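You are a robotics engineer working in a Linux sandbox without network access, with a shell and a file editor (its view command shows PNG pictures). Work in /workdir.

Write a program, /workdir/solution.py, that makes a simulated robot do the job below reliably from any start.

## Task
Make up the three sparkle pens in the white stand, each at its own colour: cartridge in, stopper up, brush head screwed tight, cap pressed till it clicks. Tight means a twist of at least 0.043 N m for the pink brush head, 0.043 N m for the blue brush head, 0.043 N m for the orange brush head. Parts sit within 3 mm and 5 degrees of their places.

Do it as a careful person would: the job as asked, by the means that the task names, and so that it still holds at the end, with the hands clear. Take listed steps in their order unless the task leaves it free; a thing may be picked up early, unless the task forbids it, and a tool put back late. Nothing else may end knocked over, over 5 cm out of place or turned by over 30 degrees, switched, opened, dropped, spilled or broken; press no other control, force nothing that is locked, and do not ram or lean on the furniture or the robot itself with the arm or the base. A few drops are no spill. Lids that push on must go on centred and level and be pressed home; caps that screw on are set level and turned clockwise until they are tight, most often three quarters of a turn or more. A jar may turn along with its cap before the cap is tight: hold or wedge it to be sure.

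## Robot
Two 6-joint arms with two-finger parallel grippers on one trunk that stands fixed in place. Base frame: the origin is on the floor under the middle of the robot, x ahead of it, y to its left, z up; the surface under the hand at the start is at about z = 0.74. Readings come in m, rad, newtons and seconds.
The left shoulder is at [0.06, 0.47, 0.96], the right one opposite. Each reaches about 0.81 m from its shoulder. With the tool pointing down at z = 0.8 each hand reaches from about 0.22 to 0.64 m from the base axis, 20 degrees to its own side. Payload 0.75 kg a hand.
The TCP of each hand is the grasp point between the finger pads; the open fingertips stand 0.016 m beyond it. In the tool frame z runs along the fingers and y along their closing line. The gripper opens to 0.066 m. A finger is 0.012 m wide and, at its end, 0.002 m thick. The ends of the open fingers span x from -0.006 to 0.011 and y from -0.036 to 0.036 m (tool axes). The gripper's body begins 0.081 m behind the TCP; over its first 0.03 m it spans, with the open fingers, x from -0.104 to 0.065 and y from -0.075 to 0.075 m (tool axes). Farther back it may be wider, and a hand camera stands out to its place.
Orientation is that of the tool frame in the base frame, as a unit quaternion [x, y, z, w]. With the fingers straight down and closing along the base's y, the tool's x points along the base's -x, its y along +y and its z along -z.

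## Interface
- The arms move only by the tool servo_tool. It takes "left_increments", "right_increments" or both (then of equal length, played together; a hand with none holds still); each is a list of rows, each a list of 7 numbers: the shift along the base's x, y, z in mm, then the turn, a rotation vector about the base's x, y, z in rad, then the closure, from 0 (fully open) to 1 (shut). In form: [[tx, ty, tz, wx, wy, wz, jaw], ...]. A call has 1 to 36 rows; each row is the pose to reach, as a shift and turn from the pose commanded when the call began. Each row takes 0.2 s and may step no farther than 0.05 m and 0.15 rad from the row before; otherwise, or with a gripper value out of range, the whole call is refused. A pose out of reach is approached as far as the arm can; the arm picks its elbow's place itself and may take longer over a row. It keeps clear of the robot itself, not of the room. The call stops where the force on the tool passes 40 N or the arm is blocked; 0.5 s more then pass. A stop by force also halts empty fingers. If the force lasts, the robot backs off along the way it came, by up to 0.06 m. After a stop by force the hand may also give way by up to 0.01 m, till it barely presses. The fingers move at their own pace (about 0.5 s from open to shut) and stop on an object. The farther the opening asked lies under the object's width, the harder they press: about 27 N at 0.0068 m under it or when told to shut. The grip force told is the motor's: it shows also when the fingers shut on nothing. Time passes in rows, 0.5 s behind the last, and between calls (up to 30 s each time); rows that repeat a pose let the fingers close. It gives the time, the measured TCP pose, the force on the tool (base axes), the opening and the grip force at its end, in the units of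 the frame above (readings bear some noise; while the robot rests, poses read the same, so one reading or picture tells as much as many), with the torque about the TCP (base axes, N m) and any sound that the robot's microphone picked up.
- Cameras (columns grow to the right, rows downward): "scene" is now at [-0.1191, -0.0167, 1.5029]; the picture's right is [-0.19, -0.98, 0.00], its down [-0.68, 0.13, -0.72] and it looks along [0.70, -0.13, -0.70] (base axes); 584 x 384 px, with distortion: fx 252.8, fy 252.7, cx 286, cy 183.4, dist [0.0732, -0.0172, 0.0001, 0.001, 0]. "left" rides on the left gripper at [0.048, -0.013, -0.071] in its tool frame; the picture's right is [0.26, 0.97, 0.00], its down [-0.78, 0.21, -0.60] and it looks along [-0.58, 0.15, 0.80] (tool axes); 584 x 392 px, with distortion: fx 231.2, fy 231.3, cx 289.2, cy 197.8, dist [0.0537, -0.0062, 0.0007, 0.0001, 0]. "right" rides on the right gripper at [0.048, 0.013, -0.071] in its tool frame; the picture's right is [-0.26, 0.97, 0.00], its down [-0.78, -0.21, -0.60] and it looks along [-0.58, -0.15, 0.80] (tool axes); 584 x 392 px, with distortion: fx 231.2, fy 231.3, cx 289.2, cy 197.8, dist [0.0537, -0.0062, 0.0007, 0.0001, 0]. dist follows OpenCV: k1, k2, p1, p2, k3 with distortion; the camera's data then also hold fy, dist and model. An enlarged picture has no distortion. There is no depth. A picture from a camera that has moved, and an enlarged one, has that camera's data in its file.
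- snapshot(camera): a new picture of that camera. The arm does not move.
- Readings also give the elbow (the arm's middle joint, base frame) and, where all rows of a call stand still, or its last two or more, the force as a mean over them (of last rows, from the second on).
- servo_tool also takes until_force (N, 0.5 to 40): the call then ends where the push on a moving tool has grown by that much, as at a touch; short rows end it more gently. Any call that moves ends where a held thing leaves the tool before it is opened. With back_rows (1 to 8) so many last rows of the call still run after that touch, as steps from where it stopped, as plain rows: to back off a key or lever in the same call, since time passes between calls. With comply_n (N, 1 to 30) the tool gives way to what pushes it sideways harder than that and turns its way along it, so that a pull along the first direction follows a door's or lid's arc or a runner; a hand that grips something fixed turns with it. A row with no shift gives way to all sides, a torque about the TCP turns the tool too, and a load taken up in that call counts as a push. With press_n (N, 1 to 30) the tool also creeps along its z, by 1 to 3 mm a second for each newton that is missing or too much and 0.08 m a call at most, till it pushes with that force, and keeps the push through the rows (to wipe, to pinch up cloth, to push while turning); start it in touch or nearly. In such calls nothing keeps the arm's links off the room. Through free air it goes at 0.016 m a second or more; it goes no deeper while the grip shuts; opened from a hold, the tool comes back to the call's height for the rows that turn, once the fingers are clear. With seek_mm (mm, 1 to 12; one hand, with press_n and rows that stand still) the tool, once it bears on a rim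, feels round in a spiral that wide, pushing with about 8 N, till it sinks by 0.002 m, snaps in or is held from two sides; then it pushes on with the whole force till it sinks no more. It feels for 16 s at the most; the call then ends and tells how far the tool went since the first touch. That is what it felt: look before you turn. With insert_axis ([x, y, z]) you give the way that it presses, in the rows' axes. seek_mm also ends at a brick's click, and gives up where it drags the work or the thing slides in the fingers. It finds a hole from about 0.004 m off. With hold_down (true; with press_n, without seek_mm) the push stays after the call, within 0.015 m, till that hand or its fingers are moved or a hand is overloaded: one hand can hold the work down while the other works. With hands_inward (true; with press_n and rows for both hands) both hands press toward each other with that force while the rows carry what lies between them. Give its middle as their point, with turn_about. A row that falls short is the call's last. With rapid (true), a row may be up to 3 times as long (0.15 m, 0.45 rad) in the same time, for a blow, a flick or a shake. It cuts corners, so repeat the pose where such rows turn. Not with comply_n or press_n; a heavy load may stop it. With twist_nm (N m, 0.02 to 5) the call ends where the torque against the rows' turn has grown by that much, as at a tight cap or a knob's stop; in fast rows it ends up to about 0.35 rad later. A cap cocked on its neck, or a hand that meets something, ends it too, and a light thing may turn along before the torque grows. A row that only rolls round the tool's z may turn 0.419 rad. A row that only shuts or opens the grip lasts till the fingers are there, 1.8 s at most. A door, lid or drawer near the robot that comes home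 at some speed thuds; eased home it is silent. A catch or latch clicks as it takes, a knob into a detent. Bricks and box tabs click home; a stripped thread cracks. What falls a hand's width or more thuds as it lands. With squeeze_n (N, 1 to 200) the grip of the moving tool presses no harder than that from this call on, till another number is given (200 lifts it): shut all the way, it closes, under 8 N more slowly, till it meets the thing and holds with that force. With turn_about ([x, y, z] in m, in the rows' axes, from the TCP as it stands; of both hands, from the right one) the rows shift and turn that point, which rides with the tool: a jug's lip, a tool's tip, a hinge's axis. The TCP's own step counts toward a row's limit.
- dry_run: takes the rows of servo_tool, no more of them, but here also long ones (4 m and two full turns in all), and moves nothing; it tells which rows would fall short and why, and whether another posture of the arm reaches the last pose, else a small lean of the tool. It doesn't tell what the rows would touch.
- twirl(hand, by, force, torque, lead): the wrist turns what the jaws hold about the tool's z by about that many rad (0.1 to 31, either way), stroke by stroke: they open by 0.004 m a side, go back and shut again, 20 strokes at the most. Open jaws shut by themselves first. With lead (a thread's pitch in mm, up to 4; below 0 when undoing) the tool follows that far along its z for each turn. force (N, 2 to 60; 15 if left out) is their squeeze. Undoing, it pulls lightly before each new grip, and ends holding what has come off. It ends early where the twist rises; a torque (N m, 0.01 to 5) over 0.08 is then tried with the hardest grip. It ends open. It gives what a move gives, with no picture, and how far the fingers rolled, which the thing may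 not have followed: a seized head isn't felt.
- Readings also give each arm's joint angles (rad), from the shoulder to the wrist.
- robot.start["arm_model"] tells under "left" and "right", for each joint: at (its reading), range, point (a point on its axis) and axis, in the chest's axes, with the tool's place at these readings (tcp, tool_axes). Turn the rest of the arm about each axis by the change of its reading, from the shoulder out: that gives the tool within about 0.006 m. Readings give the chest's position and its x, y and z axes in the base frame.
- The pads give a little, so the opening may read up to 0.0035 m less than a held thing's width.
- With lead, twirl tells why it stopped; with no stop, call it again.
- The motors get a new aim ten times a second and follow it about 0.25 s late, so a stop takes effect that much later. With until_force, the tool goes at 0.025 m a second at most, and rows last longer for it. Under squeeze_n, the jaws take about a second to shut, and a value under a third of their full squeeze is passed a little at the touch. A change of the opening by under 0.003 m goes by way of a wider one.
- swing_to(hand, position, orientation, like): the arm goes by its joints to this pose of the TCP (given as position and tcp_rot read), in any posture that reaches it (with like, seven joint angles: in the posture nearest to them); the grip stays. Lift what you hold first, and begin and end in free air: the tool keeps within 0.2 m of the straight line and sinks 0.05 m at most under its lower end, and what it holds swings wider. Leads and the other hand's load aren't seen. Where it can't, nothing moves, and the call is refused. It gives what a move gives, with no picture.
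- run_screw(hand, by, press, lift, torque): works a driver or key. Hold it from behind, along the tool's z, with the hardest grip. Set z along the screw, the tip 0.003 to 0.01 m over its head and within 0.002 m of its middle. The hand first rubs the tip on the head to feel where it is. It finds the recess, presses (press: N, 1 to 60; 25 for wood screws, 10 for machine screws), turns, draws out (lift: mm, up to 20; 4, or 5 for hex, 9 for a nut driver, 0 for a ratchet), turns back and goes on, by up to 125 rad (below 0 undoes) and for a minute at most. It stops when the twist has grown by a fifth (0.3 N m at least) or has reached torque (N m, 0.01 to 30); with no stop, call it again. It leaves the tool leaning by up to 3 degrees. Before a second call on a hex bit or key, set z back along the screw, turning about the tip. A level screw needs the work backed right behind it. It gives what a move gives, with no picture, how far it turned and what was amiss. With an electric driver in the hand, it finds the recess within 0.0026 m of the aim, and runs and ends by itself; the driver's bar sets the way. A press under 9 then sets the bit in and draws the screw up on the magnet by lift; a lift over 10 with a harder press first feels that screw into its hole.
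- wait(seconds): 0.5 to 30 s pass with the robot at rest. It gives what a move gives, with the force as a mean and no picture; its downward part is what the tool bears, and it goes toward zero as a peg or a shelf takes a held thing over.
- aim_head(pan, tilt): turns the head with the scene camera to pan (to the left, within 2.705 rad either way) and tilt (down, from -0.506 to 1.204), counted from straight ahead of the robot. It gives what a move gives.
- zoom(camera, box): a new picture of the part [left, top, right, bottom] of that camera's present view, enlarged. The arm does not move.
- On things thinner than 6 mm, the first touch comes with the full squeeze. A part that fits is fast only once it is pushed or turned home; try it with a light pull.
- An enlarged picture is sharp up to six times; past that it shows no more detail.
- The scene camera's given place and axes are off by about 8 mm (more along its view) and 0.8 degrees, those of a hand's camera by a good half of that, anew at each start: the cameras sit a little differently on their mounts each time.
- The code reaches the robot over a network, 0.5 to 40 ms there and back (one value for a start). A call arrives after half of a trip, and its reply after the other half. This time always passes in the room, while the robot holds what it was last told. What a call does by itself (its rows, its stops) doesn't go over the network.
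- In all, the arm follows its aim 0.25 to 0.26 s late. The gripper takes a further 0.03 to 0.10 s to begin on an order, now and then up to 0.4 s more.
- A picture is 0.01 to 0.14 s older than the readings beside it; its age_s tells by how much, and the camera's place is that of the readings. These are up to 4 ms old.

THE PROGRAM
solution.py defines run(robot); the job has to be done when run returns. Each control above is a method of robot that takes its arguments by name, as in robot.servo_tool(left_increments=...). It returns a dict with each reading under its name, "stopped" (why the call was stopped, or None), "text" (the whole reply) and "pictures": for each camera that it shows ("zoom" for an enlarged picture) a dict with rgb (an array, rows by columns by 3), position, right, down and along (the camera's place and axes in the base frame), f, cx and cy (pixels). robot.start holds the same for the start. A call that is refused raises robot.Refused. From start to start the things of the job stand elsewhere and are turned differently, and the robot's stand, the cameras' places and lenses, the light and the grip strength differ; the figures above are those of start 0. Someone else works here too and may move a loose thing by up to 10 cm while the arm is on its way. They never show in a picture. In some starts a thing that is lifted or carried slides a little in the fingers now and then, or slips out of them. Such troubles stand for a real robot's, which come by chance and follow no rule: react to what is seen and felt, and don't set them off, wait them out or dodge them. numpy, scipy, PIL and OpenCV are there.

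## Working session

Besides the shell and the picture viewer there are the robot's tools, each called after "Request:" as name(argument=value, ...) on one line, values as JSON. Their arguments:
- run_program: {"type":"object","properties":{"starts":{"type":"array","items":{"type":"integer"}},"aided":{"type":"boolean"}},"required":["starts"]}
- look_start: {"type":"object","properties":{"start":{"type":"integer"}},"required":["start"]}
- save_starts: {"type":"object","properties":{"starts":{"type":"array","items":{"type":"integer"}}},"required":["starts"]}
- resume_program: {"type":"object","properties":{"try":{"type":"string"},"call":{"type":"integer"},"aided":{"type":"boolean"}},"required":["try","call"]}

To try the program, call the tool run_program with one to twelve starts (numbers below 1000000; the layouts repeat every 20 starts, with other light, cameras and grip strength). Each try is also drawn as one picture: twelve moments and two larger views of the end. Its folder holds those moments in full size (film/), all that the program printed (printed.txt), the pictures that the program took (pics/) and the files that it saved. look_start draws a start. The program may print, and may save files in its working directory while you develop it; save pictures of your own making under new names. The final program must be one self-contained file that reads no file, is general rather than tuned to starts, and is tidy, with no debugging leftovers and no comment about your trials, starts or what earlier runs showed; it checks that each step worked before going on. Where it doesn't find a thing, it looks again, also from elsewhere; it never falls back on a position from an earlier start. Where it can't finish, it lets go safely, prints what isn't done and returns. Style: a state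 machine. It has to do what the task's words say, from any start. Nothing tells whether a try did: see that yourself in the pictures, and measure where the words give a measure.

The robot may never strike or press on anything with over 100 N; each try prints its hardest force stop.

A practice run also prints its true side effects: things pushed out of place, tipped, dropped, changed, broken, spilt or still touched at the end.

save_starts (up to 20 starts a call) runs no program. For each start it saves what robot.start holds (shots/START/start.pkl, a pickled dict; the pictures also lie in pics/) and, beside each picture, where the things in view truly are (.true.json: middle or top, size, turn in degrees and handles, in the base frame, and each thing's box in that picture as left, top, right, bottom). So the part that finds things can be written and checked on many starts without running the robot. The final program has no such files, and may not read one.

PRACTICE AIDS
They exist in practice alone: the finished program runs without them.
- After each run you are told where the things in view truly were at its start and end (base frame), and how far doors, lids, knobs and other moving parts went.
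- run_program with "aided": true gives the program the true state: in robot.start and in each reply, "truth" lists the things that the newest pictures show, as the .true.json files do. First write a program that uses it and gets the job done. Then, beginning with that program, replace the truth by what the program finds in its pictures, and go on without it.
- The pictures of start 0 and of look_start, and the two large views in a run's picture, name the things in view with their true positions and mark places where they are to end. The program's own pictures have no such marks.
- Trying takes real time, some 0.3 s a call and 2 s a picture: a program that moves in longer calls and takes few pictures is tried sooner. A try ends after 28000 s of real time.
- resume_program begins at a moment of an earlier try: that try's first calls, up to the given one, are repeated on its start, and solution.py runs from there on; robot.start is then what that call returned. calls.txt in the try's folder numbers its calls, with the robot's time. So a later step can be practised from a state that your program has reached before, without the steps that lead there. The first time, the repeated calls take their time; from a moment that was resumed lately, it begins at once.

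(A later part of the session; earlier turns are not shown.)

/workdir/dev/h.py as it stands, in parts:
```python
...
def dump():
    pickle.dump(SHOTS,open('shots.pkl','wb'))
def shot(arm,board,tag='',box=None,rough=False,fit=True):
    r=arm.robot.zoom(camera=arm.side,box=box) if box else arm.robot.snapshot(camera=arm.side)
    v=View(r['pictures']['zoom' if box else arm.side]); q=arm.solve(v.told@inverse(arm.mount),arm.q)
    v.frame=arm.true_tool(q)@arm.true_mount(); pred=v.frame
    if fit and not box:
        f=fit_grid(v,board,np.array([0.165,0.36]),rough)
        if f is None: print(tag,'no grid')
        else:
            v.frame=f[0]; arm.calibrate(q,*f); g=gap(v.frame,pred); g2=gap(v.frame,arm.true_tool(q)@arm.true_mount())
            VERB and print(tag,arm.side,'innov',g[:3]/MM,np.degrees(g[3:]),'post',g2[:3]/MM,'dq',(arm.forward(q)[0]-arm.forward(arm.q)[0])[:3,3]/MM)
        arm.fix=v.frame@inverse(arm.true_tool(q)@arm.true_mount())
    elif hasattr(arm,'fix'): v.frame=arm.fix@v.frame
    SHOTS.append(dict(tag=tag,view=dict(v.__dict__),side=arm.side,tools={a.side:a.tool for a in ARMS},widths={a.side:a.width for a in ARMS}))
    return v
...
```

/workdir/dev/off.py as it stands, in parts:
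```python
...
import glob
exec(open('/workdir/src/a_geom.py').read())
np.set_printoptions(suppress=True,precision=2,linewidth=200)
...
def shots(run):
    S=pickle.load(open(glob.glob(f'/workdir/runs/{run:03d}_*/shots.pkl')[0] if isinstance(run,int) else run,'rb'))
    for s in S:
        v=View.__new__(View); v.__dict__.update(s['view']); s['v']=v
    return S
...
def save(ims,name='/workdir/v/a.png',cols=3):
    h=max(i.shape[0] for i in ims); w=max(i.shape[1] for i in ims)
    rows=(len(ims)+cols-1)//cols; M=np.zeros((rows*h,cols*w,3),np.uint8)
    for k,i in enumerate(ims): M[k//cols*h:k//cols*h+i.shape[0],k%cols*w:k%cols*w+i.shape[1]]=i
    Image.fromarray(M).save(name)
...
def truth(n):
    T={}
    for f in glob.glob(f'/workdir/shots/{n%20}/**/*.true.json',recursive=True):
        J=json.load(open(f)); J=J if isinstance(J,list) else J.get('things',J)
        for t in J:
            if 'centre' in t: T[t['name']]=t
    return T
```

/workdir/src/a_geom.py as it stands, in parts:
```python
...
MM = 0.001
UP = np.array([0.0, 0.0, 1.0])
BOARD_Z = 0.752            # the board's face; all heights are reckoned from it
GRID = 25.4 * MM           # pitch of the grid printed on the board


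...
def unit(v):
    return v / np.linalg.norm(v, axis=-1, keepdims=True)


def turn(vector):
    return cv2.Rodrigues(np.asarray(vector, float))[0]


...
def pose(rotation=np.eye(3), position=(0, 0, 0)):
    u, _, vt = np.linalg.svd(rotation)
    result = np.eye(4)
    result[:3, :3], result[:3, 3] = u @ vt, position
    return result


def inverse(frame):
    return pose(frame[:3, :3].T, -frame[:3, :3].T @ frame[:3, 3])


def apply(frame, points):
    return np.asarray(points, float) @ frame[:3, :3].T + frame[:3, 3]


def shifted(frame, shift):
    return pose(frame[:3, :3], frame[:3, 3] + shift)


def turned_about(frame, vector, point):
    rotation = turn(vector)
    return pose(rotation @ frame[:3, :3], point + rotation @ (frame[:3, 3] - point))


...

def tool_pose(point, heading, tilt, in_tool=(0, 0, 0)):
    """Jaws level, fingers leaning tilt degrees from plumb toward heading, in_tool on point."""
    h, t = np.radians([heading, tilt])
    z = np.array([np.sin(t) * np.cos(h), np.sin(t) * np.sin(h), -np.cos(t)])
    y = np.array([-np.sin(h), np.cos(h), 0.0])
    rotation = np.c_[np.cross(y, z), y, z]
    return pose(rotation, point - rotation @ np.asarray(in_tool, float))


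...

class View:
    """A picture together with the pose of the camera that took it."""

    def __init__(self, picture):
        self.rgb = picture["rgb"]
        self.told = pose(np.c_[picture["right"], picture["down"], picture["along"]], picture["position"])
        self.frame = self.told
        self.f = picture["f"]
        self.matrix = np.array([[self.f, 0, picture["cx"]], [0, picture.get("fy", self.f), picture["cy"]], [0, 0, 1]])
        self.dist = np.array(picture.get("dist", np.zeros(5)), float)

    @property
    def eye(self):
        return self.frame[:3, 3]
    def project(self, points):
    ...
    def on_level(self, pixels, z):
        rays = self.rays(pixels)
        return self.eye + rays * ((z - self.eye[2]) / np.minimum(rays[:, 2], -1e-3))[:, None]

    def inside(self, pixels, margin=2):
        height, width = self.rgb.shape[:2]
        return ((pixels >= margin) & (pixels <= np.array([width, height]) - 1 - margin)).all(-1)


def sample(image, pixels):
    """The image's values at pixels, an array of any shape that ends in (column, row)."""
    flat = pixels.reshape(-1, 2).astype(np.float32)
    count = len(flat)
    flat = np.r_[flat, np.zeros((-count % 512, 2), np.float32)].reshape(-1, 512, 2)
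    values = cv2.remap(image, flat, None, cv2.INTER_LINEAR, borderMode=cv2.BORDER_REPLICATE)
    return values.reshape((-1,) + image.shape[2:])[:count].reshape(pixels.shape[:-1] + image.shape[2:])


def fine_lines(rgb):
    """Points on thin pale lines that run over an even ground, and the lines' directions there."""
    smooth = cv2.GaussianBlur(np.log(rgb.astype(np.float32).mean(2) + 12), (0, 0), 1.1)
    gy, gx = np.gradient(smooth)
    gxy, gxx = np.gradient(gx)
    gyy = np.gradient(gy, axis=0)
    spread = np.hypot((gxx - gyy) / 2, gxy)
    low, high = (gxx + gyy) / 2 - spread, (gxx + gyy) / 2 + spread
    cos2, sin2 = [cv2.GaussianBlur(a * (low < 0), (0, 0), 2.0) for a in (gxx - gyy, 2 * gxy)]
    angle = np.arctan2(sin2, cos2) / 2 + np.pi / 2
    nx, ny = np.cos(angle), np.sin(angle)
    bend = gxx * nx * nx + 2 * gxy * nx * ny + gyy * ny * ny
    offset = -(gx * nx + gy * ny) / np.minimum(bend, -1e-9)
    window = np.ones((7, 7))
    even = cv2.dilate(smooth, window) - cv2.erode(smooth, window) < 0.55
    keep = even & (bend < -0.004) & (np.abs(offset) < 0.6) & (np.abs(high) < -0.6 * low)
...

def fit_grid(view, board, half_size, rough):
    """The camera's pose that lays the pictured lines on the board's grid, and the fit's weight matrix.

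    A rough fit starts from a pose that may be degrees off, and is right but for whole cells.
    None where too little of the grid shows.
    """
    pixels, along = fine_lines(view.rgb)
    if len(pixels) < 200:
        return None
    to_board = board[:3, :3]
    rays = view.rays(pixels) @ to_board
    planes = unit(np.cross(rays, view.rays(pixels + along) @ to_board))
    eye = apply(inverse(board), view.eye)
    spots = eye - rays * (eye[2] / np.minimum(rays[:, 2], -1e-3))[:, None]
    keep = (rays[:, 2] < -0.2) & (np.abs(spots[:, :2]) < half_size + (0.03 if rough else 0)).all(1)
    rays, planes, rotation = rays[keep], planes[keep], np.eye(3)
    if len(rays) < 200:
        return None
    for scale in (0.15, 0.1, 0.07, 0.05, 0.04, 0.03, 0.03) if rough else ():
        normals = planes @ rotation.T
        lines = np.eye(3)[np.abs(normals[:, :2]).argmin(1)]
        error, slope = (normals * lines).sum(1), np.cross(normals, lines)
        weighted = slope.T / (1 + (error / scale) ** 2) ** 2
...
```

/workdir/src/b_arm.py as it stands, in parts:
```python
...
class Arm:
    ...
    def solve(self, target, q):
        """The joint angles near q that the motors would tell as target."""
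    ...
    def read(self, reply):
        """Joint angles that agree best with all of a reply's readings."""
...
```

View /workdir/v/a.png

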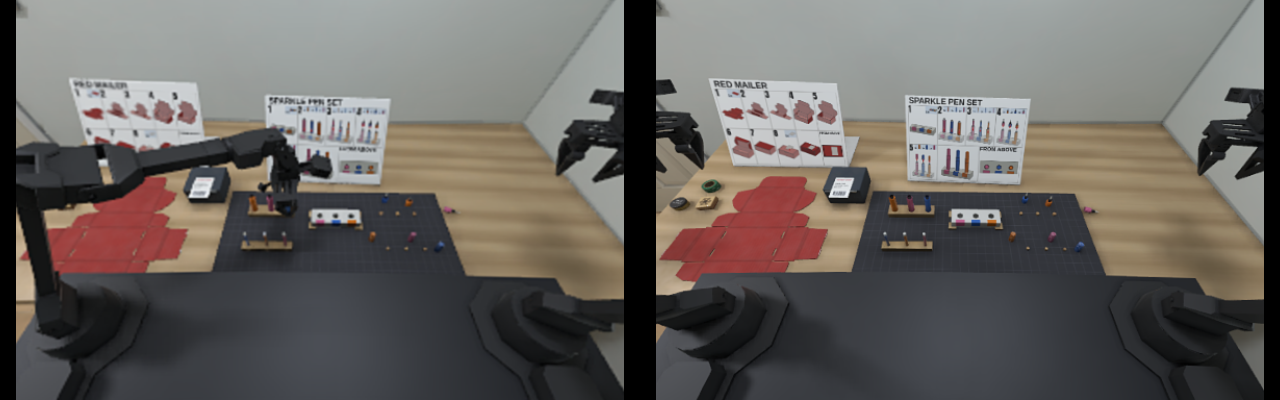

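```bash
cd /workdir; ls -l --time-style=full-iso runs/023_start*/printed.txt | awk '{print $7,$9}'
python3 - <<'E'
s=open('src/a_geom.py').read()
s=s.replace('''GRID = 25.4 * MM           # pitch of the grid printed on the board
''','''TABLE_Z = BOARD_Z - 12 * MM
BOARD_HALF = np.array([165, 360]) * MM
GRID = 25.4 * MM           # pitch of the grid printed on the board
''')
s=s.replace('''def tool_pose(''','''def upright(position, heading=0.0):
    return pose(turn(UP * np.radians(heading)), position)


def heading_of(vector):
    return np.degrees(np.arctan2(vector[1], vector[0]))


def angle_about(axis, start, end):
    return np.arctan2(axis @ np.cross(start, end), start @ end - (axis @ start) * (axis @ end))


def lattice(half, pitch):
    """Points of a level rectangle round the origin, as an array of rows (x) by columns (y)."""
    x, y = [np.arange(-round(h / pitch), round(h / pitch) + 1) * pitch for h in half]
    return np.stack(np.broadcast_arrays(x[:, None], y[None], 0.0), -1)


def tool_pose(''')
s=s.replace('''class View:
    """A picture together with the pose of the camera that took it."""

    def __init__(self, picture):
''','''# Each colour's direction in log chroma (red and blue over green), and the span over which it fades in.
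TINTS = {"pink": ((1.0, 1.0), 0.14, 0.46), "blue": ((-0.5, 0.5), 0.08, 0.30), "orange": ((0.5, -0.5), 0.29, 0.49)}


def ramp(values, low, high):
    return np.clip((values - low) / (high - low), 0, 1).astype(np.float32)


class View:
    """A picture together with the pose of the camera that took it."""

    def __init__(self, picture):
''')
s=s.replace('''        self.dist = np.array(picture.get("dist", np.zeros(5)), float)
''','''        self.dist = np.array(picture.get("dist", np.zeros(5)), float)
        self.ground = np.array([60.0, 60.0, 65.0])
        self.paints = {}
''')
s=s.replace('''        return ((pixels >= margin) & (pixels <= np.array([width, height]) - 1 - margin)).all(-1)
''','''        return ((pixels >= margin) & (pixels <= np.array([width, height]) - 1 - margin)).all(-1)

    def at(self, paint, points):
        return sample(self.paint(paint), self.project(points))

    def balance(self, board):
        """Take the board's colour as the measure of this camera's brightness and cast."""
        pixels = self.project(apply(board, lattice(0.9 * BOARD_HALF, 10 * MM)))
        values = sample(self.rgb, pixels)[self.inside(pixels)]
        values = values[values.mean(1) > 36]
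        if len(values) > 100:
            self.ground, self.paints = np.median(values, 0), {}

    def paint(self, name):
        """How much each pixel is of a pen's colour, or "white", "black", "wood" or "dim", from 0 to 1."""
        if not self.paints:
            light = cv2.GaussianBlur(self.rgb.astype(np.float32), (0, 0), 0.7)
            level = np.log((light + 12) / (self.ground + 12)) + [0, 0, 0.07]
            chroma = level[..., [0, 2]] - level[..., [1]]
            bright, warm = light.mean(2) / self.ground.mean(), chroma @ TINTS["orange"][0]
            grey = ramp(np.linalg.norm(chroma, axis=2), 0.22, 0.12)
            self.paints = {key: ramp(chroma @ way, low, high) for key, (way, low, high) in TINTS.items()}
            self.paints.update(white=ramp(bright, 1.2, 2.2) * grey, black=ramp(bright, 1.0, 0.7) * grey,
                               dim=1 - ramp(bright, 0.5, 3.6) * grey,
                               wood=ramp(warm, 0.08, 0.16) * ramp(warm, 0.42, 0.32) * ramp(bright, 1.0, 1.5))
        return self.paints[name]
''')
s=s.replace("def fit_grid(view, board, half_size, rough):","def fit_grid(view, board, rough):").replace("< half_size + (0.03","< BOARD_HALF + (0.03")
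open('src/a_geom.py','w').write(s)
E
sed -i 's/fit_grid(v,board,np.array(\[0.165,0.36\]),rough)/fit_grid(v,board,rough)/' dev/h.py
cat > src/c_sight.py <<'E'

# ---------------------------------------------------------------- the parts and how to see them

class Shape:
    """A part as a stack of convex pieces on its z axis, each (paint, sides, [(height, radius), ...]) in mm."""

    def __init__(self, *pieces):
        self.pieces = []
        for paint, sides, rings in pieces:
            angles = np.arange(sides) * 2 * np.pi / sides
            points = [(r * np.cos(a), r * np.sin(a), z) for z, r in rings for a in angles]
            self.pieces.append((paint, np.array(points) * MM))
        heights, radii = np.array([ring for _, _, rings in pieces for ring in rings]).T * MM
        self.length, self.radius = heights.max(), radii.max()
        self.middle = self.pieces[0][1][:, 2].max() / 2 * UP
        steps = np.linspace(2 * MM, self.length - 2 * MM, int(self.length / (7 * MM)) + 2)
        self.spine = np.c_[steps[:, None] * UP, np.interp(steps, heights, radii)]

    def painted(self, colour):
        return [(paint or colour, points) for paint, points in self.pieces]

    def balls(self, frame):
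        return np.c_[apply(frame, self.spine[:, :3]), self.spine[:, 3]]


SHAPES = {
    "barrel": Shape((None, 6, [(0, 8.6), (15, 9.8), (82, 9.8)]), ("black", 16, [(82, 6.2), (90, 6.2)])),
    "cartridge": Shape((None, 16, [(0, 4), (72, 4)]), ("white", 16, [(72, 4), (82, 4)])),
    "head": Shape((None, 24, [(0, 9.25), (20, 9.1)]), ("black", 16, [(20, 5.15), (28, 5.15), (33, 3.2)]),
                  ("white", 12, [(33, 3), (38, 2.5), (48, 0.3)])),
    "cap": Shape((None, 24, [(0, 8.4), (34.5, 8), (36, 6.8)])),
}
STAND_Z = BOARD_Z + 30 * MM
STAND_HALF = np.array([26, 78]) * MM
SOCKETS = np.array([[0, 50, 0], [0, 0, 0], [0, -50, 0]]) * MM      # in the stand's frame, on its top
SOCKET = Shape(("dim", 6, [(0, 10.05)])).pieces[0][1]
LABEL = lattice([4 * MM, 10 * MM], 4 * MM).reshape(-1, 3) - [20 * MM, 0, 0]


def fit_outline(views, pieces, frame, slack, lean, spin=1e-4, reach=5 * MM):
    """The pose near frame that lays the pieces' outlines on the pictures' edges, and the share that then lies on one.

    slack is how far the pose may be off along the base's axes, lean and spin how far about level and plumb axes.
    """
    pieces = [(paint, points) for paint, points in pieces if paint != "black"]
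    middle = np.concatenate([points for _, points in pieces]).mean(0)
    prior, offset = np.r_[np.ones(3) * slack, lean, lean, spin] ** -2.0, np.zeros(6)
    for span in np.r_[np.geomspace(reach, 1.2 * MM, 7), [1.2 * MM] * 2]:
        centre, rows = apply(frame, middle), []
        for view in views:
            for paint, points in pieces:
                points = apply(frame, points)
                hull = points[cv2.convexHull(view.project(points).astype(np.float32), returnPoints=False)[:, 0]]
                edges = np.roll(hull, -1, 0) - hull
                lengths = np.linalg.norm(np.cross(edges, unit(hull - view.eye)), axis=1)
                ends = np.cumsum(lengths)
                along = np.arange(0.4 * MM, ends[-1], 0.8 * MM)
                index = np.searchsorted(ends, along)
                spots = hull[index] + edges[index] * (1 - (ends[index] - along) / lengths[index])[:, None]
                normals = unit(np.cross(edges[index], spots - view.eye))
                grain = np.linalg.norm(centre - view.eye) / view.f
                width = max(0.35 * MM, 1.2 * grain, span / 6)
                steps = np.arange(-24, 25) * (max(span, 2 * grain) + width) / 24
                pixels = view.project(spots[:, None] + steps[:, None] * normals[:, None])
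                shown = view.inside(pixels).all(1)
                profile = sample(view.paint(paint), pixels)
                near = np.exp(-0.5 * ((steps[:, None] - steps) / width) ** 2)
                drops = np.maximum(-np.gradient(profile, axis=1), 0)
                best = (-np.gradient(profile, axis=1) @ near * (1 - 0.6 * (steps / steps[-1]) ** 2)).argmax(1)
                drops *= near[best] ** 0.5
                contrast = drops.sum(1)
                error = drops @ steps / np.maximum(contrast, 1e-6)
                rows.append(np.c_[normals, np.cross(spots - centre, normals), error, ramp(contrast, 0.15, 0.45),
                                  np.full(len(spots), max(span / 2.5, 0.7 * grain))][shown])
        rows = np.concatenate(rows)
        if len(rows) < 20:
            return frame, 0.0
        slope, (error, trust, scale), step = rows[:, :6], rows[:, 6:].T, np.zeros(6)
        for _ in range(4):
            fits = trust / (1 + ((error - slope @ step) / scale) ** 2) ** 2
            weighted = slope.T * fits / (2 * scale) ** 2
            step = np.linalg.solve(weighted @ slope + np.diag(prior), weighted @ error - prior * offset)
        frame, offset = shifted(turned_about(frame, step[3:], centre), step[:3]), offset + step
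    return frame, fits.mean()


def find_rectangle(view, image, centre, half, band, pitch, headings):
    """The level frame near centre of the rectangle within which the image stands out most, and by how much."""
    points, best = lattice([0.6, 0.6] if pitch > 3 * MM else [0.25, 0.25], pitch), (-np.inf, None)
    for heading in headings:
        world = apply(upright(centre, heading), points)
        flat = sample(image, view.project(world))
        sizes = [2 * np.round((half[::-1] + grown) / pitch - 0.5).astype(int) + 1 for grown in (-band, 0, band)]
        inner, whole, outer = [cv2.boxFilter(flat, -1, tuple(map(int, size)), normalize=False) for size in sizes]
        areas = np.diff([size.prod() for size in sizes])
        score = (whole - inner) / areas[0] - (outer - whole) / areas[1]
        if score.max() > best[0]:
            best = score.max(), upright(world.reshape(-1, 3)[score.argmax()], heading)
    return best[1], best[0]


def label_colours(view, stand):
    """For each socket, how much its label shows of each colour."""
    return np.array([[view.at(colour, apply(stand, socket + LABEL)).mean() for colour in TINTS] for socket in SOCKETS])


def floor_under(board, points):
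    on_board = (np.abs(apply(inverse(board), points)[..., :2]) < BOARD_HALF).all(-1)
    return np.where(on_board, BOARD_Z, TABLE_Z)


def is_lying(frame):
    return frame[2, 2] < 0.7


def resting(shape, place, heading=None):
    """The part on the floor with its middle over place: upright, or lying with its top toward heading."""
    if heading is None:
        return upright(place)
    rotation = turn(UP * np.radians(heading)) @ turn([0, np.pi / 2, 0])
    return pose(rotation, place + UP * shape.radius - rotation @ shape.middle)


def outlines(view, pieces, frame):
    """The pieces' paints and outlines in the picture, the farthest first."""
    placed = sorted(((paint, apply(frame, points)) for paint, points in pieces),
                    key=lambda piece: -np.linalg.norm(piece[1].mean(0) - view.eye))
    return [(paint, cv2.convexHull(view.project(points).astype(np.float32))[:, 0]) for paint, points in placed]


def fill(image, outline, value):
    cv2.fillConvexPoly(image, np.round(outline * 8).astype(np.int32), value, shift=3)


def match_part(view, evidence, pieces, frame, search):
    """Slide a part's sketch over the picture: the pixels it explains at best, their share of it, and its shift."""
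    drawn = outlines(view, pieces, frame)
    corners = np.concatenate([outline for _, outline in drawn])
    low, high = np.floor(corners.min(0)).astype(int), np.ceil(corners.max(0)).astype(int) + 1
    canvas = np.zeros((high - low)[::-1], np.uint8)
    for k, (_, outline) in enumerate(drawn):
        fill(canvas, outline - low, k + 1)
    window = np.stack(np.meshgrid(*[np.arange(a - search, b + search) for a, b in zip(low, high)]), -1)
    shown = view.inside(window, 0)
    gain = sum(cv2.matchTemplate(sample(evidence[paint], window) * shown, np.float32(canvas == k + 1), cv2.TM_CCORR)
               for k, (paint, _) in enumerate(drawn))
    row, column = np.unravel_index(gain.argmax(), gain.shape)
    return gain.max(), gain.max() / max(1, np.count_nonzero(canvas)), np.array([column, row]) - search


def find_parts(view, board, colour, kinds, known, within):
    """The poses of this colour's loose parts that the picture shows, standing or lying, by kind.

    known lists the point clouds of other things of that colour; within tells the places worth looking at.
    """
    grain = np.linalg.norm(view.on_level([view.rgb.shape[1::-1]] / np.array(2), BOARD_Z) - view.eye) / view.f
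    size = 2 * int(1.3 * MM / grain) + 1
    tint = cv2.morphologyEx(ramp(view.paint(colour), 0.1, 0.7), cv2.MORPH_CLOSE, np.ones((size, size)))
    for points in known:
        fill(tint, cv2.convexHull(view.project(points).astype(np.float32))[:, 0], 0.2)
    evidence = {colour: 2 * tint - 1, "white": 2 * view.paint("white") - 0.7, "black": view.paint("black") - 0.3}
    count, blobs = cv2.connectedComponents(np.uint8(tint > 0.5))
    guesses = []
    for blob in np.nonzero(np.bincount(blobs.ravel()) * grain ** 2 > 40 * MM ** 2)[0][1:]:
        pixels = np.argwhere(blobs == blob)[:, ::-1].astype(float)
        spots = view.on_level(pixels, BOARD_Z + 8 * MM)
        if not within(spots.mean(0)):
            continue
        main = heading_of(np.linalg.eigh(np.cov(spots.T))[1][:, -1])
        search = int(max(8 * MM / grain, np.ptp(pixels, axis=0).max() / 3))
        for kind in kinds:
            shape = SHAPES[kind]
            for heading in [None, *(main + np.arange(0, 360, 30 if shape.length < 0.06 else 180))]:
                def rest(pixel):
                    rise = shape.middle[2] if heading is None else shape.radius
                    floor = floor_under(board, view.on_level(pixel, BOARD_Z + rise)[0] * [1, 0.99, 1])
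                    return resting(shape, view.on_level(pixel, floor + rise)[0] - UP * rise, heading)
                gain, share, shift = match_part(view, evidence, shape.painted(colour), rest(pixels.mean(0)), search)
                guesses.append((gain * (1.12 if heading is None else 1), share, kind, rest(pixels.mean(0) + shift)))
    found = {}
    for _, _, kind, frame in sorted((g for g in guesses if g[1] > 0.3), key=lambda guess: -guess[0]):
        pieces = SHAPES[kind].painted(colour)
        if kind not in found and match_part(view, evidence, pieces, frame, 1)[1] > 0.3:
            found[kind] = frame
            for _, outline in outlines(view, pieces, frame):
                fill(evidence[colour], outline, -1)
    return found
E
cat > dev/off.py.new <<'E'
E
rm dev/off.py.new
python3 - <<'E'
s=open('/workdir/dev/off.py').read()
s=s.replace("v=View.__new__(View); v.__dict__.update(s['view'])","v=View.__new__(View); v.ground=np.array([60.,60,65]); v.__dict__.update(s['view']); v.paints={}")
s+='''
exec(open('/workdir/src/c_sight.py').read())
def draw(v,items,scale=1,crop=None):
    im=cv2.resize(v.rgb,None,fx=scale,fy=scale,interpolation=cv2.INTER_CUBIC) if scale!=1 else v.rgb.copy()
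    for pieces,frame in items:
        for p,o in outlines(v,pieces,frame): cv2.polylines(im,[np.round(((o+0.5)*scale-0.5)*8).astype(np.int32)],True,(0,255,0),1,cv2.LINE_AA,3)
    return im
def board_of(n):
    c=np.array(truth(n)['pink pen barrel']['centre'])+[-0.07,-0.21,0]; c[2]=BOARD_Z; return upright(c)
def name_of(c,k): return c+' '+dict(barrel='pen barrel',cartridge='ink cartridge',head='brush head',cap='brush cap')[k]
'''
open('/workdir/dev/off.py','w').write(s)
E
cat > /tmp/t.py <<'E'
exec(open('/workdir/dev/off.py').read())
import time
def stitch(wide,zooms,board,times=4.5):
    u=wide.project(apply(board,lattice(BOARD_HALF+0.13,0.05))).reshape(-1,2)
    lo=u.min(0); hi=u.max(0); size=((hi-lo)*times).astype(int); c=(wide.matrix[:2,2]-lo)*times
    v=View(dict(rgb=np.zeros((size[1],size[0],3),np.uint8),position=wide.told[:3,3],right=wide.told[:3,0],down=wide.told[:3,1],along=wide.told[:3,2],f=wide.f*times,cx=c[0],cy=c[1]))
    px=np.stack(np.meshgrid(*map(np.arange,size)),-1); P=v.eye+np.concatenate([(px-c)/v.f,np.ones(px.shape[:2]+(1,))],-1)@v.told[:3,:3].T
    for z in [wide]+zooms:
        u=z.project(P); m=z.inside(u,1); v.rgb[m]=sample(z.rgb,u)[m]
    return v
ims=[]
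for n,run in((6,23),(15,23),(18,23),(10,23),(5,22)):
    S=shots(f'/workdir/runs/{run:03d}_start{n}/shots.pkl'); T=truth(n); B=board_of(n); t=time.time()
    w=S[0]['v']; board,sc=find_rectangle(w,1-w.paint('wood'),np.array([0.42,0,BOARD_Z]),BOARD_HALF,0.02,4*MM,range(-10,11))
    print(n,'board',(board[:3,3]-B[:3,3])/MM,heading_of(board[:3,0]),sc,time.time()-t)
    v=stitch(w,[s['v'] for s in S[1:4]],board); f=fit_grid(v,board,True); v.frame=f[0]; v.balance(board)
    rel=inverse(board)
    b2,sc=find_rectangle(v,1-v.paint('wood'),board[:3,3],BOARD_HALF,0.02,4*MM,[heading_of(board[:3,0])])
    st,sc=find_rectangle(v,1-v.paint('dim'),board[:3,3]+UP*0.03,STAND_HALF,6*MM,2*MM,range(-45,46,3))
    print('  again',apply(rel,b2[:3,3])/MM,'stand',apply(rel,st[:3,3])/MM,heading_of(st[:3,0]),sc,label_colours(v,st).ravel(),time.time()-t)
    items=[]; out=''
    for i,c in enumerate(TINTS):
        lab=apply(st,SOCKETS[i]+np.array([(x,y,z) for x in(-29,-11) for y in(-18,18) for z in(0,-18)])*MM)
        F=find_parts(v,board,c,list(SHAPES),[lab],lambda p:(np.abs(apply(rel,p)[:2])<BOARD_HALF+[0.05,0.1]).all())
        for k in SHAPES:
            if k not in F: out+=f' {c[0]}{k[:3]} MISSING'; continue
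            fr,q=fit_outline([v],SHAPES[k].painted(c),F[k],np.array([5,5,0.1])*MM,0.003,0.3 if is_lying(F[k]) else 1e-4,3*MM)
            items.append((SHAPES[k].painted(c),fr)); e=(apply(rel,apply(fr,UP*SHAPES[k].length/2))-(np.array(T[name_of(c,k)]['centre'])-B[:3,3]))/MM
            out+=f' {c[0]}{k[:3]} {e[0]:.1f},{e[1]:.1f} q{q:.1f}'+(f' L{heading_of(fr[:3,2]):.0f}' if is_lying(fr) else '')
    print(' ',out,time.time()-t); ims.append(draw(v,items))
save(ims[2:3],cols=1)
E
python3 /tmp/t.py
```

```text
18:50:10.309599725 runs/023_start10/printed.txt
18:50:10.645599733 runs/023_start15/printed.txt
18:50:51.997600714 runs/023_start18/printed.txt
18:50:10.305599724 runs/023_start6/printed.txt
6 board [8. 6. 0.] 0.0 0.7366279106819504 0.26583313941955566
  again [-24.   0.   0.] stand [14.  0. 30.] 0.0 0.5080267741640335 [1. 0. 0. 0. 1. 0. 0. 0. 1.] 1.4834568500518799
   pbar -10.8,6.6 q0.4 pcar MISSING phea -25.9,0.7 q0.4 pcap -25.1,-0.3 q0.6 bbar -23.5,1.3 q0.2 bcar MISSING bhea -25.7,0.4 q0.5 bcap -22.7,0.5 q0.3 L-89 obar -20.7,3.8 q0.3 ocar MISSING ohea -24.0,0.0 q0.5 ocap MISSING 2.398405075073242
15 board [16.82 12.92  0.  ] -1.0 0.3751025233151748 0.18858981132507324
  again [-28. -28.   0.] stand [ 14.45 -25.75  30.  ] 0.0 0.5371674857909251 [1.   0.   0.   0.   1.   0.   0.   0.   0.68] 1.688246488571167
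   pbar -12.7,-22.6 q0.3 pcar MISSING phea -25.9,-25.5 q0.7 L-107 pcap -25.2,-24.7 q0.5 bbar -11.2,-23.5 q0.4 bcar MISSING bhea -25.5,-25.0 q0.5 bcap -25.0,-25.5 q0.7 obar -18.8,-22.9 q0.3 ocar MISSING ohea -24.3,-25.8 q0.5 ocap MISSING 2.651712656021118
18 board [24. 24.  0.] 0.0 0.5628248740664965 0.18771839141845703
  again [  0. -28.   0.] stand [ 40. -26.  30.] 0.0 0.5493465388197182 [0.99 0.   0.   0.   1.   0.   0.   0.   0.9 ] 1.17008376121521
   pbar 14.8,-20.4 q0.4 pcar MISSING phea -0.5,-24.7 q0.4 pcap 0.8,-25.7 q0.5 bbar 16.1,-20.6 q0.3 bcar MISSING bhea 0.2,-25.4 q0.6 bcap 0.4,-25.4 q0.6 obar MISSING ocar MISSING ohea -9.2,-26.9 q0.2 ocap 123.2,401.4 q0.3 2.2098865509033203
10 board [-7.66 11.26  0.  ] 1.0 0.7737415682938769 0.39835476875305176
  again [0. 0. 0.] stand [39.99 -0.7  30.  ] 0.0 0.5148747799790193 [0.97 0.   0.   0.   0.98 0.   0.   0.   0.97] 2.012263536453247
   pbar 6.7,1.3 q0.3 pcar MISSING phea -0.4,0.8 q0.4 pcap 0.6,-0.1 q0.4 bbar 6.6,1.1 q0.4 bcar MISSING bhea -0.1,0.3 q0.5 bcap -0.3,-0.3 q0.3 obar 6.2,2.4 q0.3 ocar MISSING ohea 1.3,-0.5 q0.4 ocap MISSING 3.53059458732605
5 board [-0.73  6.75  0.  ] 1.0 0.5286275752431397 0.2568187713623047
  again [0. 0. 0.] stand [39.99 -0.7  30.  ] 0.0 0.45962944809271367 [0.89 0.   0.   0.   0.97 0.   0.   0.   0.97] 2.1420884132385254
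   pbar 12.9,3.1 q0.3 pcar MISSING phea -0.3,0.9 q0.4 pcap 0.2,-0.0 q0.6 bbar 5.8,0.9 q0.3 bcar MISSING bhea 0.0,0.4 q0.5 bcap 0.4,-0.1 q0.7 obar 8.9,3.2 q0.3 ocar MISSING ohea 1.0,-0.5 q0.5 ocap MISSING 3.5112502574920654
```

```bash
cd /workdir; cat > /tmp/t2.py <<'E'
src=open('/tmp/t.py').read().split('ims=[]')[0]; exec(src)
ims=[]
for n,run in((18,23),(10,23)):
    S=shots(f'/workdir/runs/{run:03d}_start{n}/shots.pkl'); B=board_of(n)
    v=stitch(S[0]['v'],[s['v'] for s in S[1:4]],B); v.balance(B); print(v.rgb.shape,v.ground)
    u=v.project(apply(B,[[0.17,0.33,0.03],[-0.11,-0.3,0]])).astype(int); sl=np.s_[u[0,1]:u[1,1],u[0,0]-30:u[1,0]]
    ims+=[v.rgb[sl],(255*np.stack([v.paint('pink'),v.paint('orange'),v.paint('blue')],-1)*0.75+60*v.paint('wood')[...,None]).astype(np.uint8)[sl]]
save(ims,cols=2)
E
python3 /tmp/t2.py
```

```text
(587, 1453, 3) [62. 63. 70.]
(579, 1521, 3) [61. 61. 66.]
```

View /workdir/v/a.png

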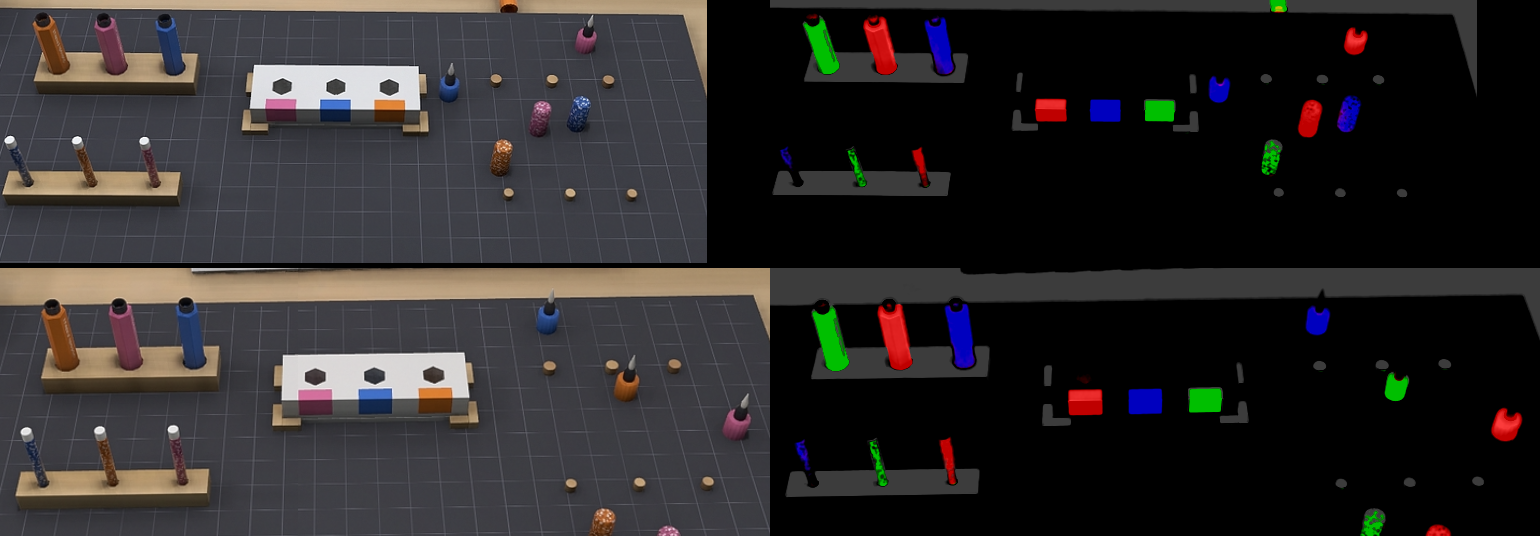

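```bash
cd /workdir; cat > /tmp/t3.py <<'E'
exec(open('/workdir/dev/off.py').read())
D={}
for n in (6,15,18,10):
    S=shots(f'/workdir/runs/023_start{n}/shots.pkl'); T=truth(n); B=board_of(n); ground=None
    for s in S:
        v=s['v']
        if 'side' not in s:
            if s['tag']=='scene': v.balance(B); ground=v.ground; continue
            if 'half' not in s['tag']: continue
            f=fit_grid(v,B,True)
            if f is None: continue
            v.frame=f[0]; v.ground=ground
            best=max(((sum(v.at(c,apply(B,[0.04,0,0.03]+SOCKETS[i]+LABEL)-[a*GRID,b*GRID,0]).mean() for i,c in enumerate(TINTS)),a,b) for a in(-1,0,1) for b in(-1,0,1)))
            v.frame=shifted(v.frame,[best[1]*GRID,best[2]*GRID,0]); cam='S'
        else:
            if not s['tag'].endswith('z'): v.balance(B); ground=v.ground; continue
            v.ground=ground; cam='H'
        light=cv2.GaussianBlur(v.rgb.astype(np.float32),(0,0),0.7)*(np.array([60,60,65.])/v.ground)*v.ground.mean()/61.7
        anyp=np.zeros(v.rgb.shape[:2],np.uint8)
        for c in TINTS:
            for k,sh in SHAPES.items():
                t=T[name_of(c,k)]; C=np.array(t['centre'])
                if t['tilt']:
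                    fill(anyp,cv2.convexHull(v.project(C+lattice([0.03,0.03],0.01).reshape(-1,3)).astype(np.float32))[:,0],1); continue
                fr=upright(C*[1,1,0]+UP*BOARD_Z); p=sh.pieces[0][1].copy()
                if not v.inside(v.project(C),-100): continue
                fill(anyp,cv2.convexHull(v.project(apply(fr,p*[1.5,1.5,1.1]-[0,0,0.002])).astype(np.float32))[:,0],1)
                if cam=='H' and s['tag']!=name_of(c,k)+'z': continue
                p[:,:2]*=0.6; p[:,2]=np.clip(p[:,2],0.026 if sh.length>0.06 else 0.003,dict(barrel=0.07,cartridge=0.064,head=0.009,cap=0.033)[k])
                m=np.zeros_like(anyp); fill(m,cv2.convexHull(v.project(apply(fr,p)).astype(np.float32))[:,0],1)
                D.setdefault((c,k,cam),[]).append(light[m>0])
        P=v.on_level(np.argwhere(anyp==0)[::7,::-1],0.765)-B[:3,3]; px=light[anyp==0][::7]
        ok=(P[:,0]<0.19)&(P[:,0]>-0.2)&(np.abs(P[:,1])<0.42)&~((np.abs(P[:,1])<0.085)&(np.abs(P[:,0]-0.03)<0.05))
        px=px[ok]; w=px[:,0]>px[:,2]*1.15
        D.setdefault(('bg','wood',cam),[]).append(px[w]); D.setdefault(('bg','grey',cam),[]).append(px[~w])
D={k:np.concatenate(x) for k,x in D.items()}; pickle.dump(D,open('/tmp/D.pkl','wb'))
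for off in (12,40,100):
  print('offset',off)
  for c,ways in(('orange',[(0.5,-0.5),(0.75,-0.25),(1,0)]),('pink',[(1,1),(1,0.6)]),('blue',[(-0.5,0.5),(-0.75,0.25)])):
    for way in ways:
        def t(px): l=np.log(px+off); return (l[:,[0,2]]-l[:,[1]])@way
        print(' ',c,way,' '.join(f"{k[1][:3]}{k[2]} {np.percentile(t(x),15):.2f}/{np.percentile(t(x),50):.2f}" for k,x in sorted(D.items()) if k[0]==c and len(x) and k[1] in('cap','cartridge')),'| bg',' '.join(f"{k[1]}{k[2]} {np.percentile(t(x),50):.2f}/{np.percentile(t(x),97):.2f}" for k,x in sorted(D.items()) if k[0]=='bg' and k[2]=='S' or k[1]=='wood'),'| other',max(np.percentile(t(x),90) for k,x in D.items() if k[0] not in(c,'bg') and len(x)).round(2))
E
python3 /tmp/t3.py
```

```text
offset 12
  orange (0.5, -0.5) capS 0.31/0.43 carH 0.30/0.46 carS 0.34/0.41 | bg greyS -0.04/-0.02 woodH 0.19/0.25 woodS 0.18/0.24 | other 0.25
  orange (0.75, -0.25) capS 0.32/0.43 carH 0.30/0.44 carS 0.34/0.41 | bg greyS -0.02/-0.01 woodH 0.16/0.22 woodS 0.16/0.21 | other 0.42
  orange (1, 0) capS 0.33/0.42 carH 0.30/0.42 carS 0.34/0.40 | bg greyS -0.01/0.01 woodH 0.14/0.20 woodS 0.14/0.18 | other 0.65
  pink (1, 1) capH 0.41/0.73 capS 0.53/0.69 carH 0.33/0.57 carS 0.31/0.48 | bg greyS 0.06/0.09 woodH -0.09/-0.03 woodS -0.08/-0.01 | other 0.18
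  pink (1, 0.6) capH 0.36/0.64 capS 0.46/0.60 carH 0.33/0.53 carS 0.33/0.45 | bg greyS 0.03/0.05 woodH 0.00/0.05 woodS 0.00/0.04 | other 0.21
  blue (-0.5, 0.5) capS 0.21/0.31 carS 0.01/0.14 | bg greyS 0.04/0.05 woodH -0.19/-0.13 woodS -0.18/-0.11 | other -0.06
  blue (-0.75, 0.25) capS 0.17/0.27 carS -0.01/0.11 | bg greyS 0.02/0.03 woodH -0.16/-0.11 woodS -0.16/-0.10 | other -0.14
offset 40
  orange (0.5, -0.5) capS 0.24/0.31 carH 0.23/0.33 carS 0.25/0.29 | bg greyS -0.03/-0.02 woodH 0.15/0.21 woodS 0.15/0.18 | other 0.21
  orange (0.75, -0.25) capS 0.25/0.31 carH 0.24/0.33 carS 0.25/0.29 | bg greyS -0.02/-0.01 woodH 0.14/0.18 woodS 0.14/0.16 | other 0.33
  orange (1, 0) capS 0.26/0.32 carH 0.24/0.33 carS 0.26/0.29 | bg greyS -0.01/0.01 woodH 0.12/0.16 woodS 0.12/0.14 | other 0.51
  pink (1, 1) capH 0.34/0.60 capS 0.42/0.52 carH 0.27/0.46 carS 0.23/0.35 | bg greyS 0.04/0.06 woodH -0.07/-0.02 woodS -0.07/-0.01 | other 0.15
  pink (1, 0.6) capH 0.30/0.53 capS 0.37/0.45 carH 0.28/0.43 carS 0.25/0.33 | bg greyS 0.02/0.04 woodH 0.01/0.04 woodS 0.01/0.04 | other 0.16
  blue (-0.5, 0.5) capS 0.16/0.22 carS 0.01/0.10 | bg greyS 0.03/0.03 woodH -0.15/-0.10 woodS -0.15/-0.08 | other -0.05
  blue (-0.75, 0.25) capS 0.13/0.19 carS -0.01/0.08 | bg greyS 0.02/0.03 woodH -0.14/-0.09 woodS -0.14/-0.08 | other -0.12
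offset 100
  orange (0.5, -0.5) capS 0.15/0.20 carH 0.15/0.21 carS 0.16/0.18 | bg greyS -0.02/-0.01 woodH 0.11/0.15 woodS 0.12/0.13 | other 0.15
  orange (0.75, -0.25) capS 0.16/0.21 carH 0.16/0.21 carS 0.16/0.18 | bg greyS -0.01/-0.00 woodH 0.10/0.13 woodS 0.10/0.12 | other 0.24
  orange (1, 0) capS 0.17/0.21 carH 0.17/0.22 carS 0.17/0.19 | bg greyS -0.00/0.00 woodH 0.09/0.12 woodS 0.09/0.11 | other 0.36
  pink (1, 1) capH 0.25/0.41 capS 0.28/0.34 carH 0.20/0.32 carS 0.15/0.22 | bg greyS 0.03/0.04 woodH -0.05/-0.01 woodS -0.05/-0.00 | other 0.11
  pink (1, 0.6) capH 0.22/0.37 capS 0.25/0.30 carH 0.20/0.30 carS 0.16/0.21 | bg greyS 0.02/0.03 woodH 0.01/0.03 woodS 0.01/0.03 | other 0.13
  blue (-0.5, 0.5) capS 0.11/0.14 carS 0.01/0.06 | bg greyS 0.02/0.02 woodH -0.11/-0.07 woodS -0.12/-0.05 | other -0.04
  blue (-0.75, 0.25) capS 0.09/0.12 carS -0.00/0.05 | bg greyS 0.01/0.02 woodH -0.10/-0.06 woodS -0.10/-0.05 | other -0.09
```

```bash
cd /workdir; python3 - <<'E'
s=open('src/a_geom.py').read()
s=s.replace('''{"pink": ((1.0, 1.0), 0.14, 0.46), "blue": ((-0.5, 0.5), 0.08, 0.30), "orange": ((0.5, -0.5), 0.29, 0.49)}''','''{"pink": ((1.0, 1.0), 0.13, 0.60), "blue": ((-0.5, 0.5), 0.06, 0.33), "orange": ((0.5, -0.5), 0.22, 0.54)}''')
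s=s.replace("ramp(warm, 0.42, 0.32)","ramp(warm, 0.32, 0.26)")
open('src/a_geom.py','w').write(s)
s=open('src/c_sight.py').read()
s=s.replace('''    def painted(self, colour):
        return [(paint or colour, points) for paint, points in self.pieces]
''','''    def painted(self, colour, sunk=0.0):
        """The pieces in that colour, but for what is sunk in a hole."""
        return [(paint or colour, np.maximum(points, [-1, -1, sunk])) for paint, points in self.pieces]

    def shown(self, colour, frame):
        """The pieces of the loose part that can be seen: a long part stands in a rack."""
        return self.painted(colour, RACK_HEIGHT * (self.long and not is_lying(frame)))
''')
s=s.replace('''        self.middle = self.pieces''','''        self.long = self.length > 6 * RACK_HEIGHT / 2
        self.middle = self.pieces''').replace("6 * RACK_HEIGHT / 2","3 * RACK_HEIGHT")
s=s.replace('''class Shape:''','''RACK_HEIGHT = 20 * MM


class Shape:''')
s=s.replace("ramp(view.paint(colour), 0.1, 0.7)","ramp(view.paint(colour), 0.04, 0.36)")
s=s.replace('''            for heading in [None, *(main + np.arange(0, 360, 30 if shape.length < 0.06 else 180))]:
                def rest(pixel):
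                    rise = shape.middle[2] if heading is None else shape.radius
                    floor = floor_under(board, view.on_level(pixel, BOARD_Z + rise)[0] * [1, 0.99, 1])
                    return resting(shape, view.on_level(pixel, floor + rise)[0] - UP * rise, heading)
                gain, share, shift = match_part(view, evidence, shape.painted(colour), rest(pixels.mean(0)), search)
                guesses.append((gain * (1.12 if heading is None else 1), share, kind, rest(pixels.mean(0) + shift)))
''','''            for heading in [None, *(main + np.arange(0, 360, 180 if shape.long else 30))]:
                frame = resting(view, board, shape, pixels.mean(0), heading)
                gain, share, shift = match_part(view, evidence, shape.shown(colour, frame), frame, search)
                frame = resting(view, board, shape, pixels.mean(0) + shift, heading)
                guesses.append((gain * (1.12 if heading is None else 1), share, kind, frame))
''')
a=s.index('def resting('); b=s.index('def outlines(')
s=s[:a]+'''def resting(view, board, shape, pixel, heading=None):
    """The part at rest with its middle at that pixel: upright, or lying with its top toward heading."""
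    rise = shape.middle[2] + shape.long * RACK_HEIGHT / 2 if heading is None else shape.radius
    floor = floor_under(board, view.on_level(pixel, BOARD_Z + rise)[0])
    middle = view.on_level(pixel, floor + rise)[0]
    if heading is None:
        return upright(middle - UP * rise)
    rotation = turn(UP * np.radians(heading)) @ turn([0, np.pi / 2, 0])
    return pose(rotation, middle - rotation @ shape.middle)


'''+s[b:]
s=s.replace('''        pieces = SHAPES[kind].painted(colour)
        if kind not in found''','''        pieces = SHAPES[kind].shown(colour, frame)
        if kind not in found''')
s=s.replace("g[1] > 0.3)","g[1] > 0.25)").replace("frame, 1)[1] > 0.3:","frame, 1)[1] > 0.25:")
open('src/c_sight.py','w').write(s)
s=open('/tmp/t.py').read()
s=s.replace("    st,sc=find_rect","    v.frame=shifted(v.frame,np.round((board-b2)[:3,3]/GRID)*GRID)\n    st,sc=find_rect").replace("SHAPES[k].painted(c)","SHAPES[k].shown(c,F[k])")
s=s.replace("save(ims[2:3],cols=1)","save([i[60:470,150:1350] for i in ims[1:3]],cols=1)")
open('/tmp/t.py','w').write(s)
E
python3 /tmp/t.py | grep -v again
```

```text
6 board [8. 6. 0.] 0.0 0.735772317306292 0.2589583396911621
   pbar -0.1,-0.0 q0.5 pcar 0.4,0.3 q0.3 phea -0.2,0.4 q0.5 pcap 0.2,0.0 q0.8 bbar 0.9,1.1 q0.4 bcar MISSING bhea -0.2,0.4 q0.5 bcap 2.8,1.3 q0.3 L94 obar -1.3,0.2 q0.4 ocar 0.3,0.3 q0.3 ohea 1.3,0.0 q0.5 ocap 1.6,0.6 q0.3 2.4784157276153564
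15 board [16.82 12.92  0.  ] -1.0 0.3751025233151748 0.20734333992004395
   pbar -0.4,0.9 q0.5 pcar -0.2,0.5 q0.3 phea -1.0,0.2 q0.6 L-107 pcap -0.0,0.3 q0.6 bbar 0.2,0.5 q0.4 bcar MISSING bhea -0.5,0.8 q0.5 bcap 0.0,0.4 q0.7 obar -1.6,0.2 q0.5 ocar -0.1,0.7 q0.2 ohea 0.6,0.0 q0.5 ocap 0.6,1.3 q0.2 2.970501661300659
18 board [24. 24.  0.] 0.0 0.558010236295496 0.20414137840270996
   pbar -0.5,-0.3 q0.6 pcar 0.3,0.1 q0.3 phea 13.8,-4.5 q0.5 L-19 pcap 0.5,0.0 q0.8 bbar 1.1,0.9 q0.4 bcar MISSING bhea 0.2,-0.0 q0.6 bcap 0.5,-0.0 q0.7 obar -1.0,0.1 q0.4 ocar 0.3,-0.1 q0.2 ohea 4.7,-0.5 q0.3 L2 ocap 1.8,0.8 q0.3 2.4312894344329834
10 board [-7.66 11.26  0.  ] 1.0 0.7749090076786498 0.21426153182983398
   pbar -0.6,-0.1 q0.5 pcar 0.4,0.0 q0.4 phea -0.1,0.5 q0.4 pcap 0.3,0.0 q0.7 bbar 0.8,0.2 q0.5 bcar MISSING bhea -0.1,0.3 q0.5 bcap 0.2,1.9 q0.3 obar -1.1,-0.2 q0.5 ocar 0.2,0.2 q0.2 ohea 1.2,-0.4 q0.4 ocap 2.0,0.4 q0.3 2.881359815597534
5 board [-0.73  6.75  0.  ] 1.0 0.5287050167221048 0.200822114944458
   pbar -0.3,0.4 q0.5 pcar 0.2,0.1 q0.3 phea -0.1,0.7 q0.5 pcap 0.3,0.0 q0.8 bbar 0.5,0.2 q0.5 bcar MISSING bhea 0.0,0.4 q0.5 bcap 0.5,-0.2 q0.7 obar -1.1,-0.2 q0.5 ocar -0.2,0.2 q0.3 ohea 0.9,-0.5 q0.5 ocap 0.3,-1.0 q0.2 3.6727402210235596
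```

```bash
cd /workdir; cat > /tmp/t2.py <<'E'
src=open('/tmp/t.py').read().split('ims=[]')[0]; exec(src)
ims=[]
for n,run in((18,23),(10,23),(6,23),(5,22)):
    S=shots(f'/workdir/runs/{run:03d}_start{n}/shots.pkl'); B=board_of(n)
    v=[s['v'] for s in S if s['tag']=='lefthalf'][0]; v.balance(B)
    u=v.project(apply(B,[-0.06,0.25,0.05])).astype(int); sl=np.s_[u[1]-55:u[1]+55,max(0,u[0]-50):max(0,u[0]-50)+110]
    ims+=[cv2.resize(x,None,fx=2,fy=2,interpolation=cv2.INTER_NEAREST) for x in(v.rgb[sl],(255*np.stack([v.paint('white'),v.paint('wood')*0.3,ramp(v.paint('blue'),0.04,0.36)],-1)).astype(np.uint8)[sl])]
save(ims,cols=8)
E
python3 /tmp/t2.py
```

```text
(no output)
```

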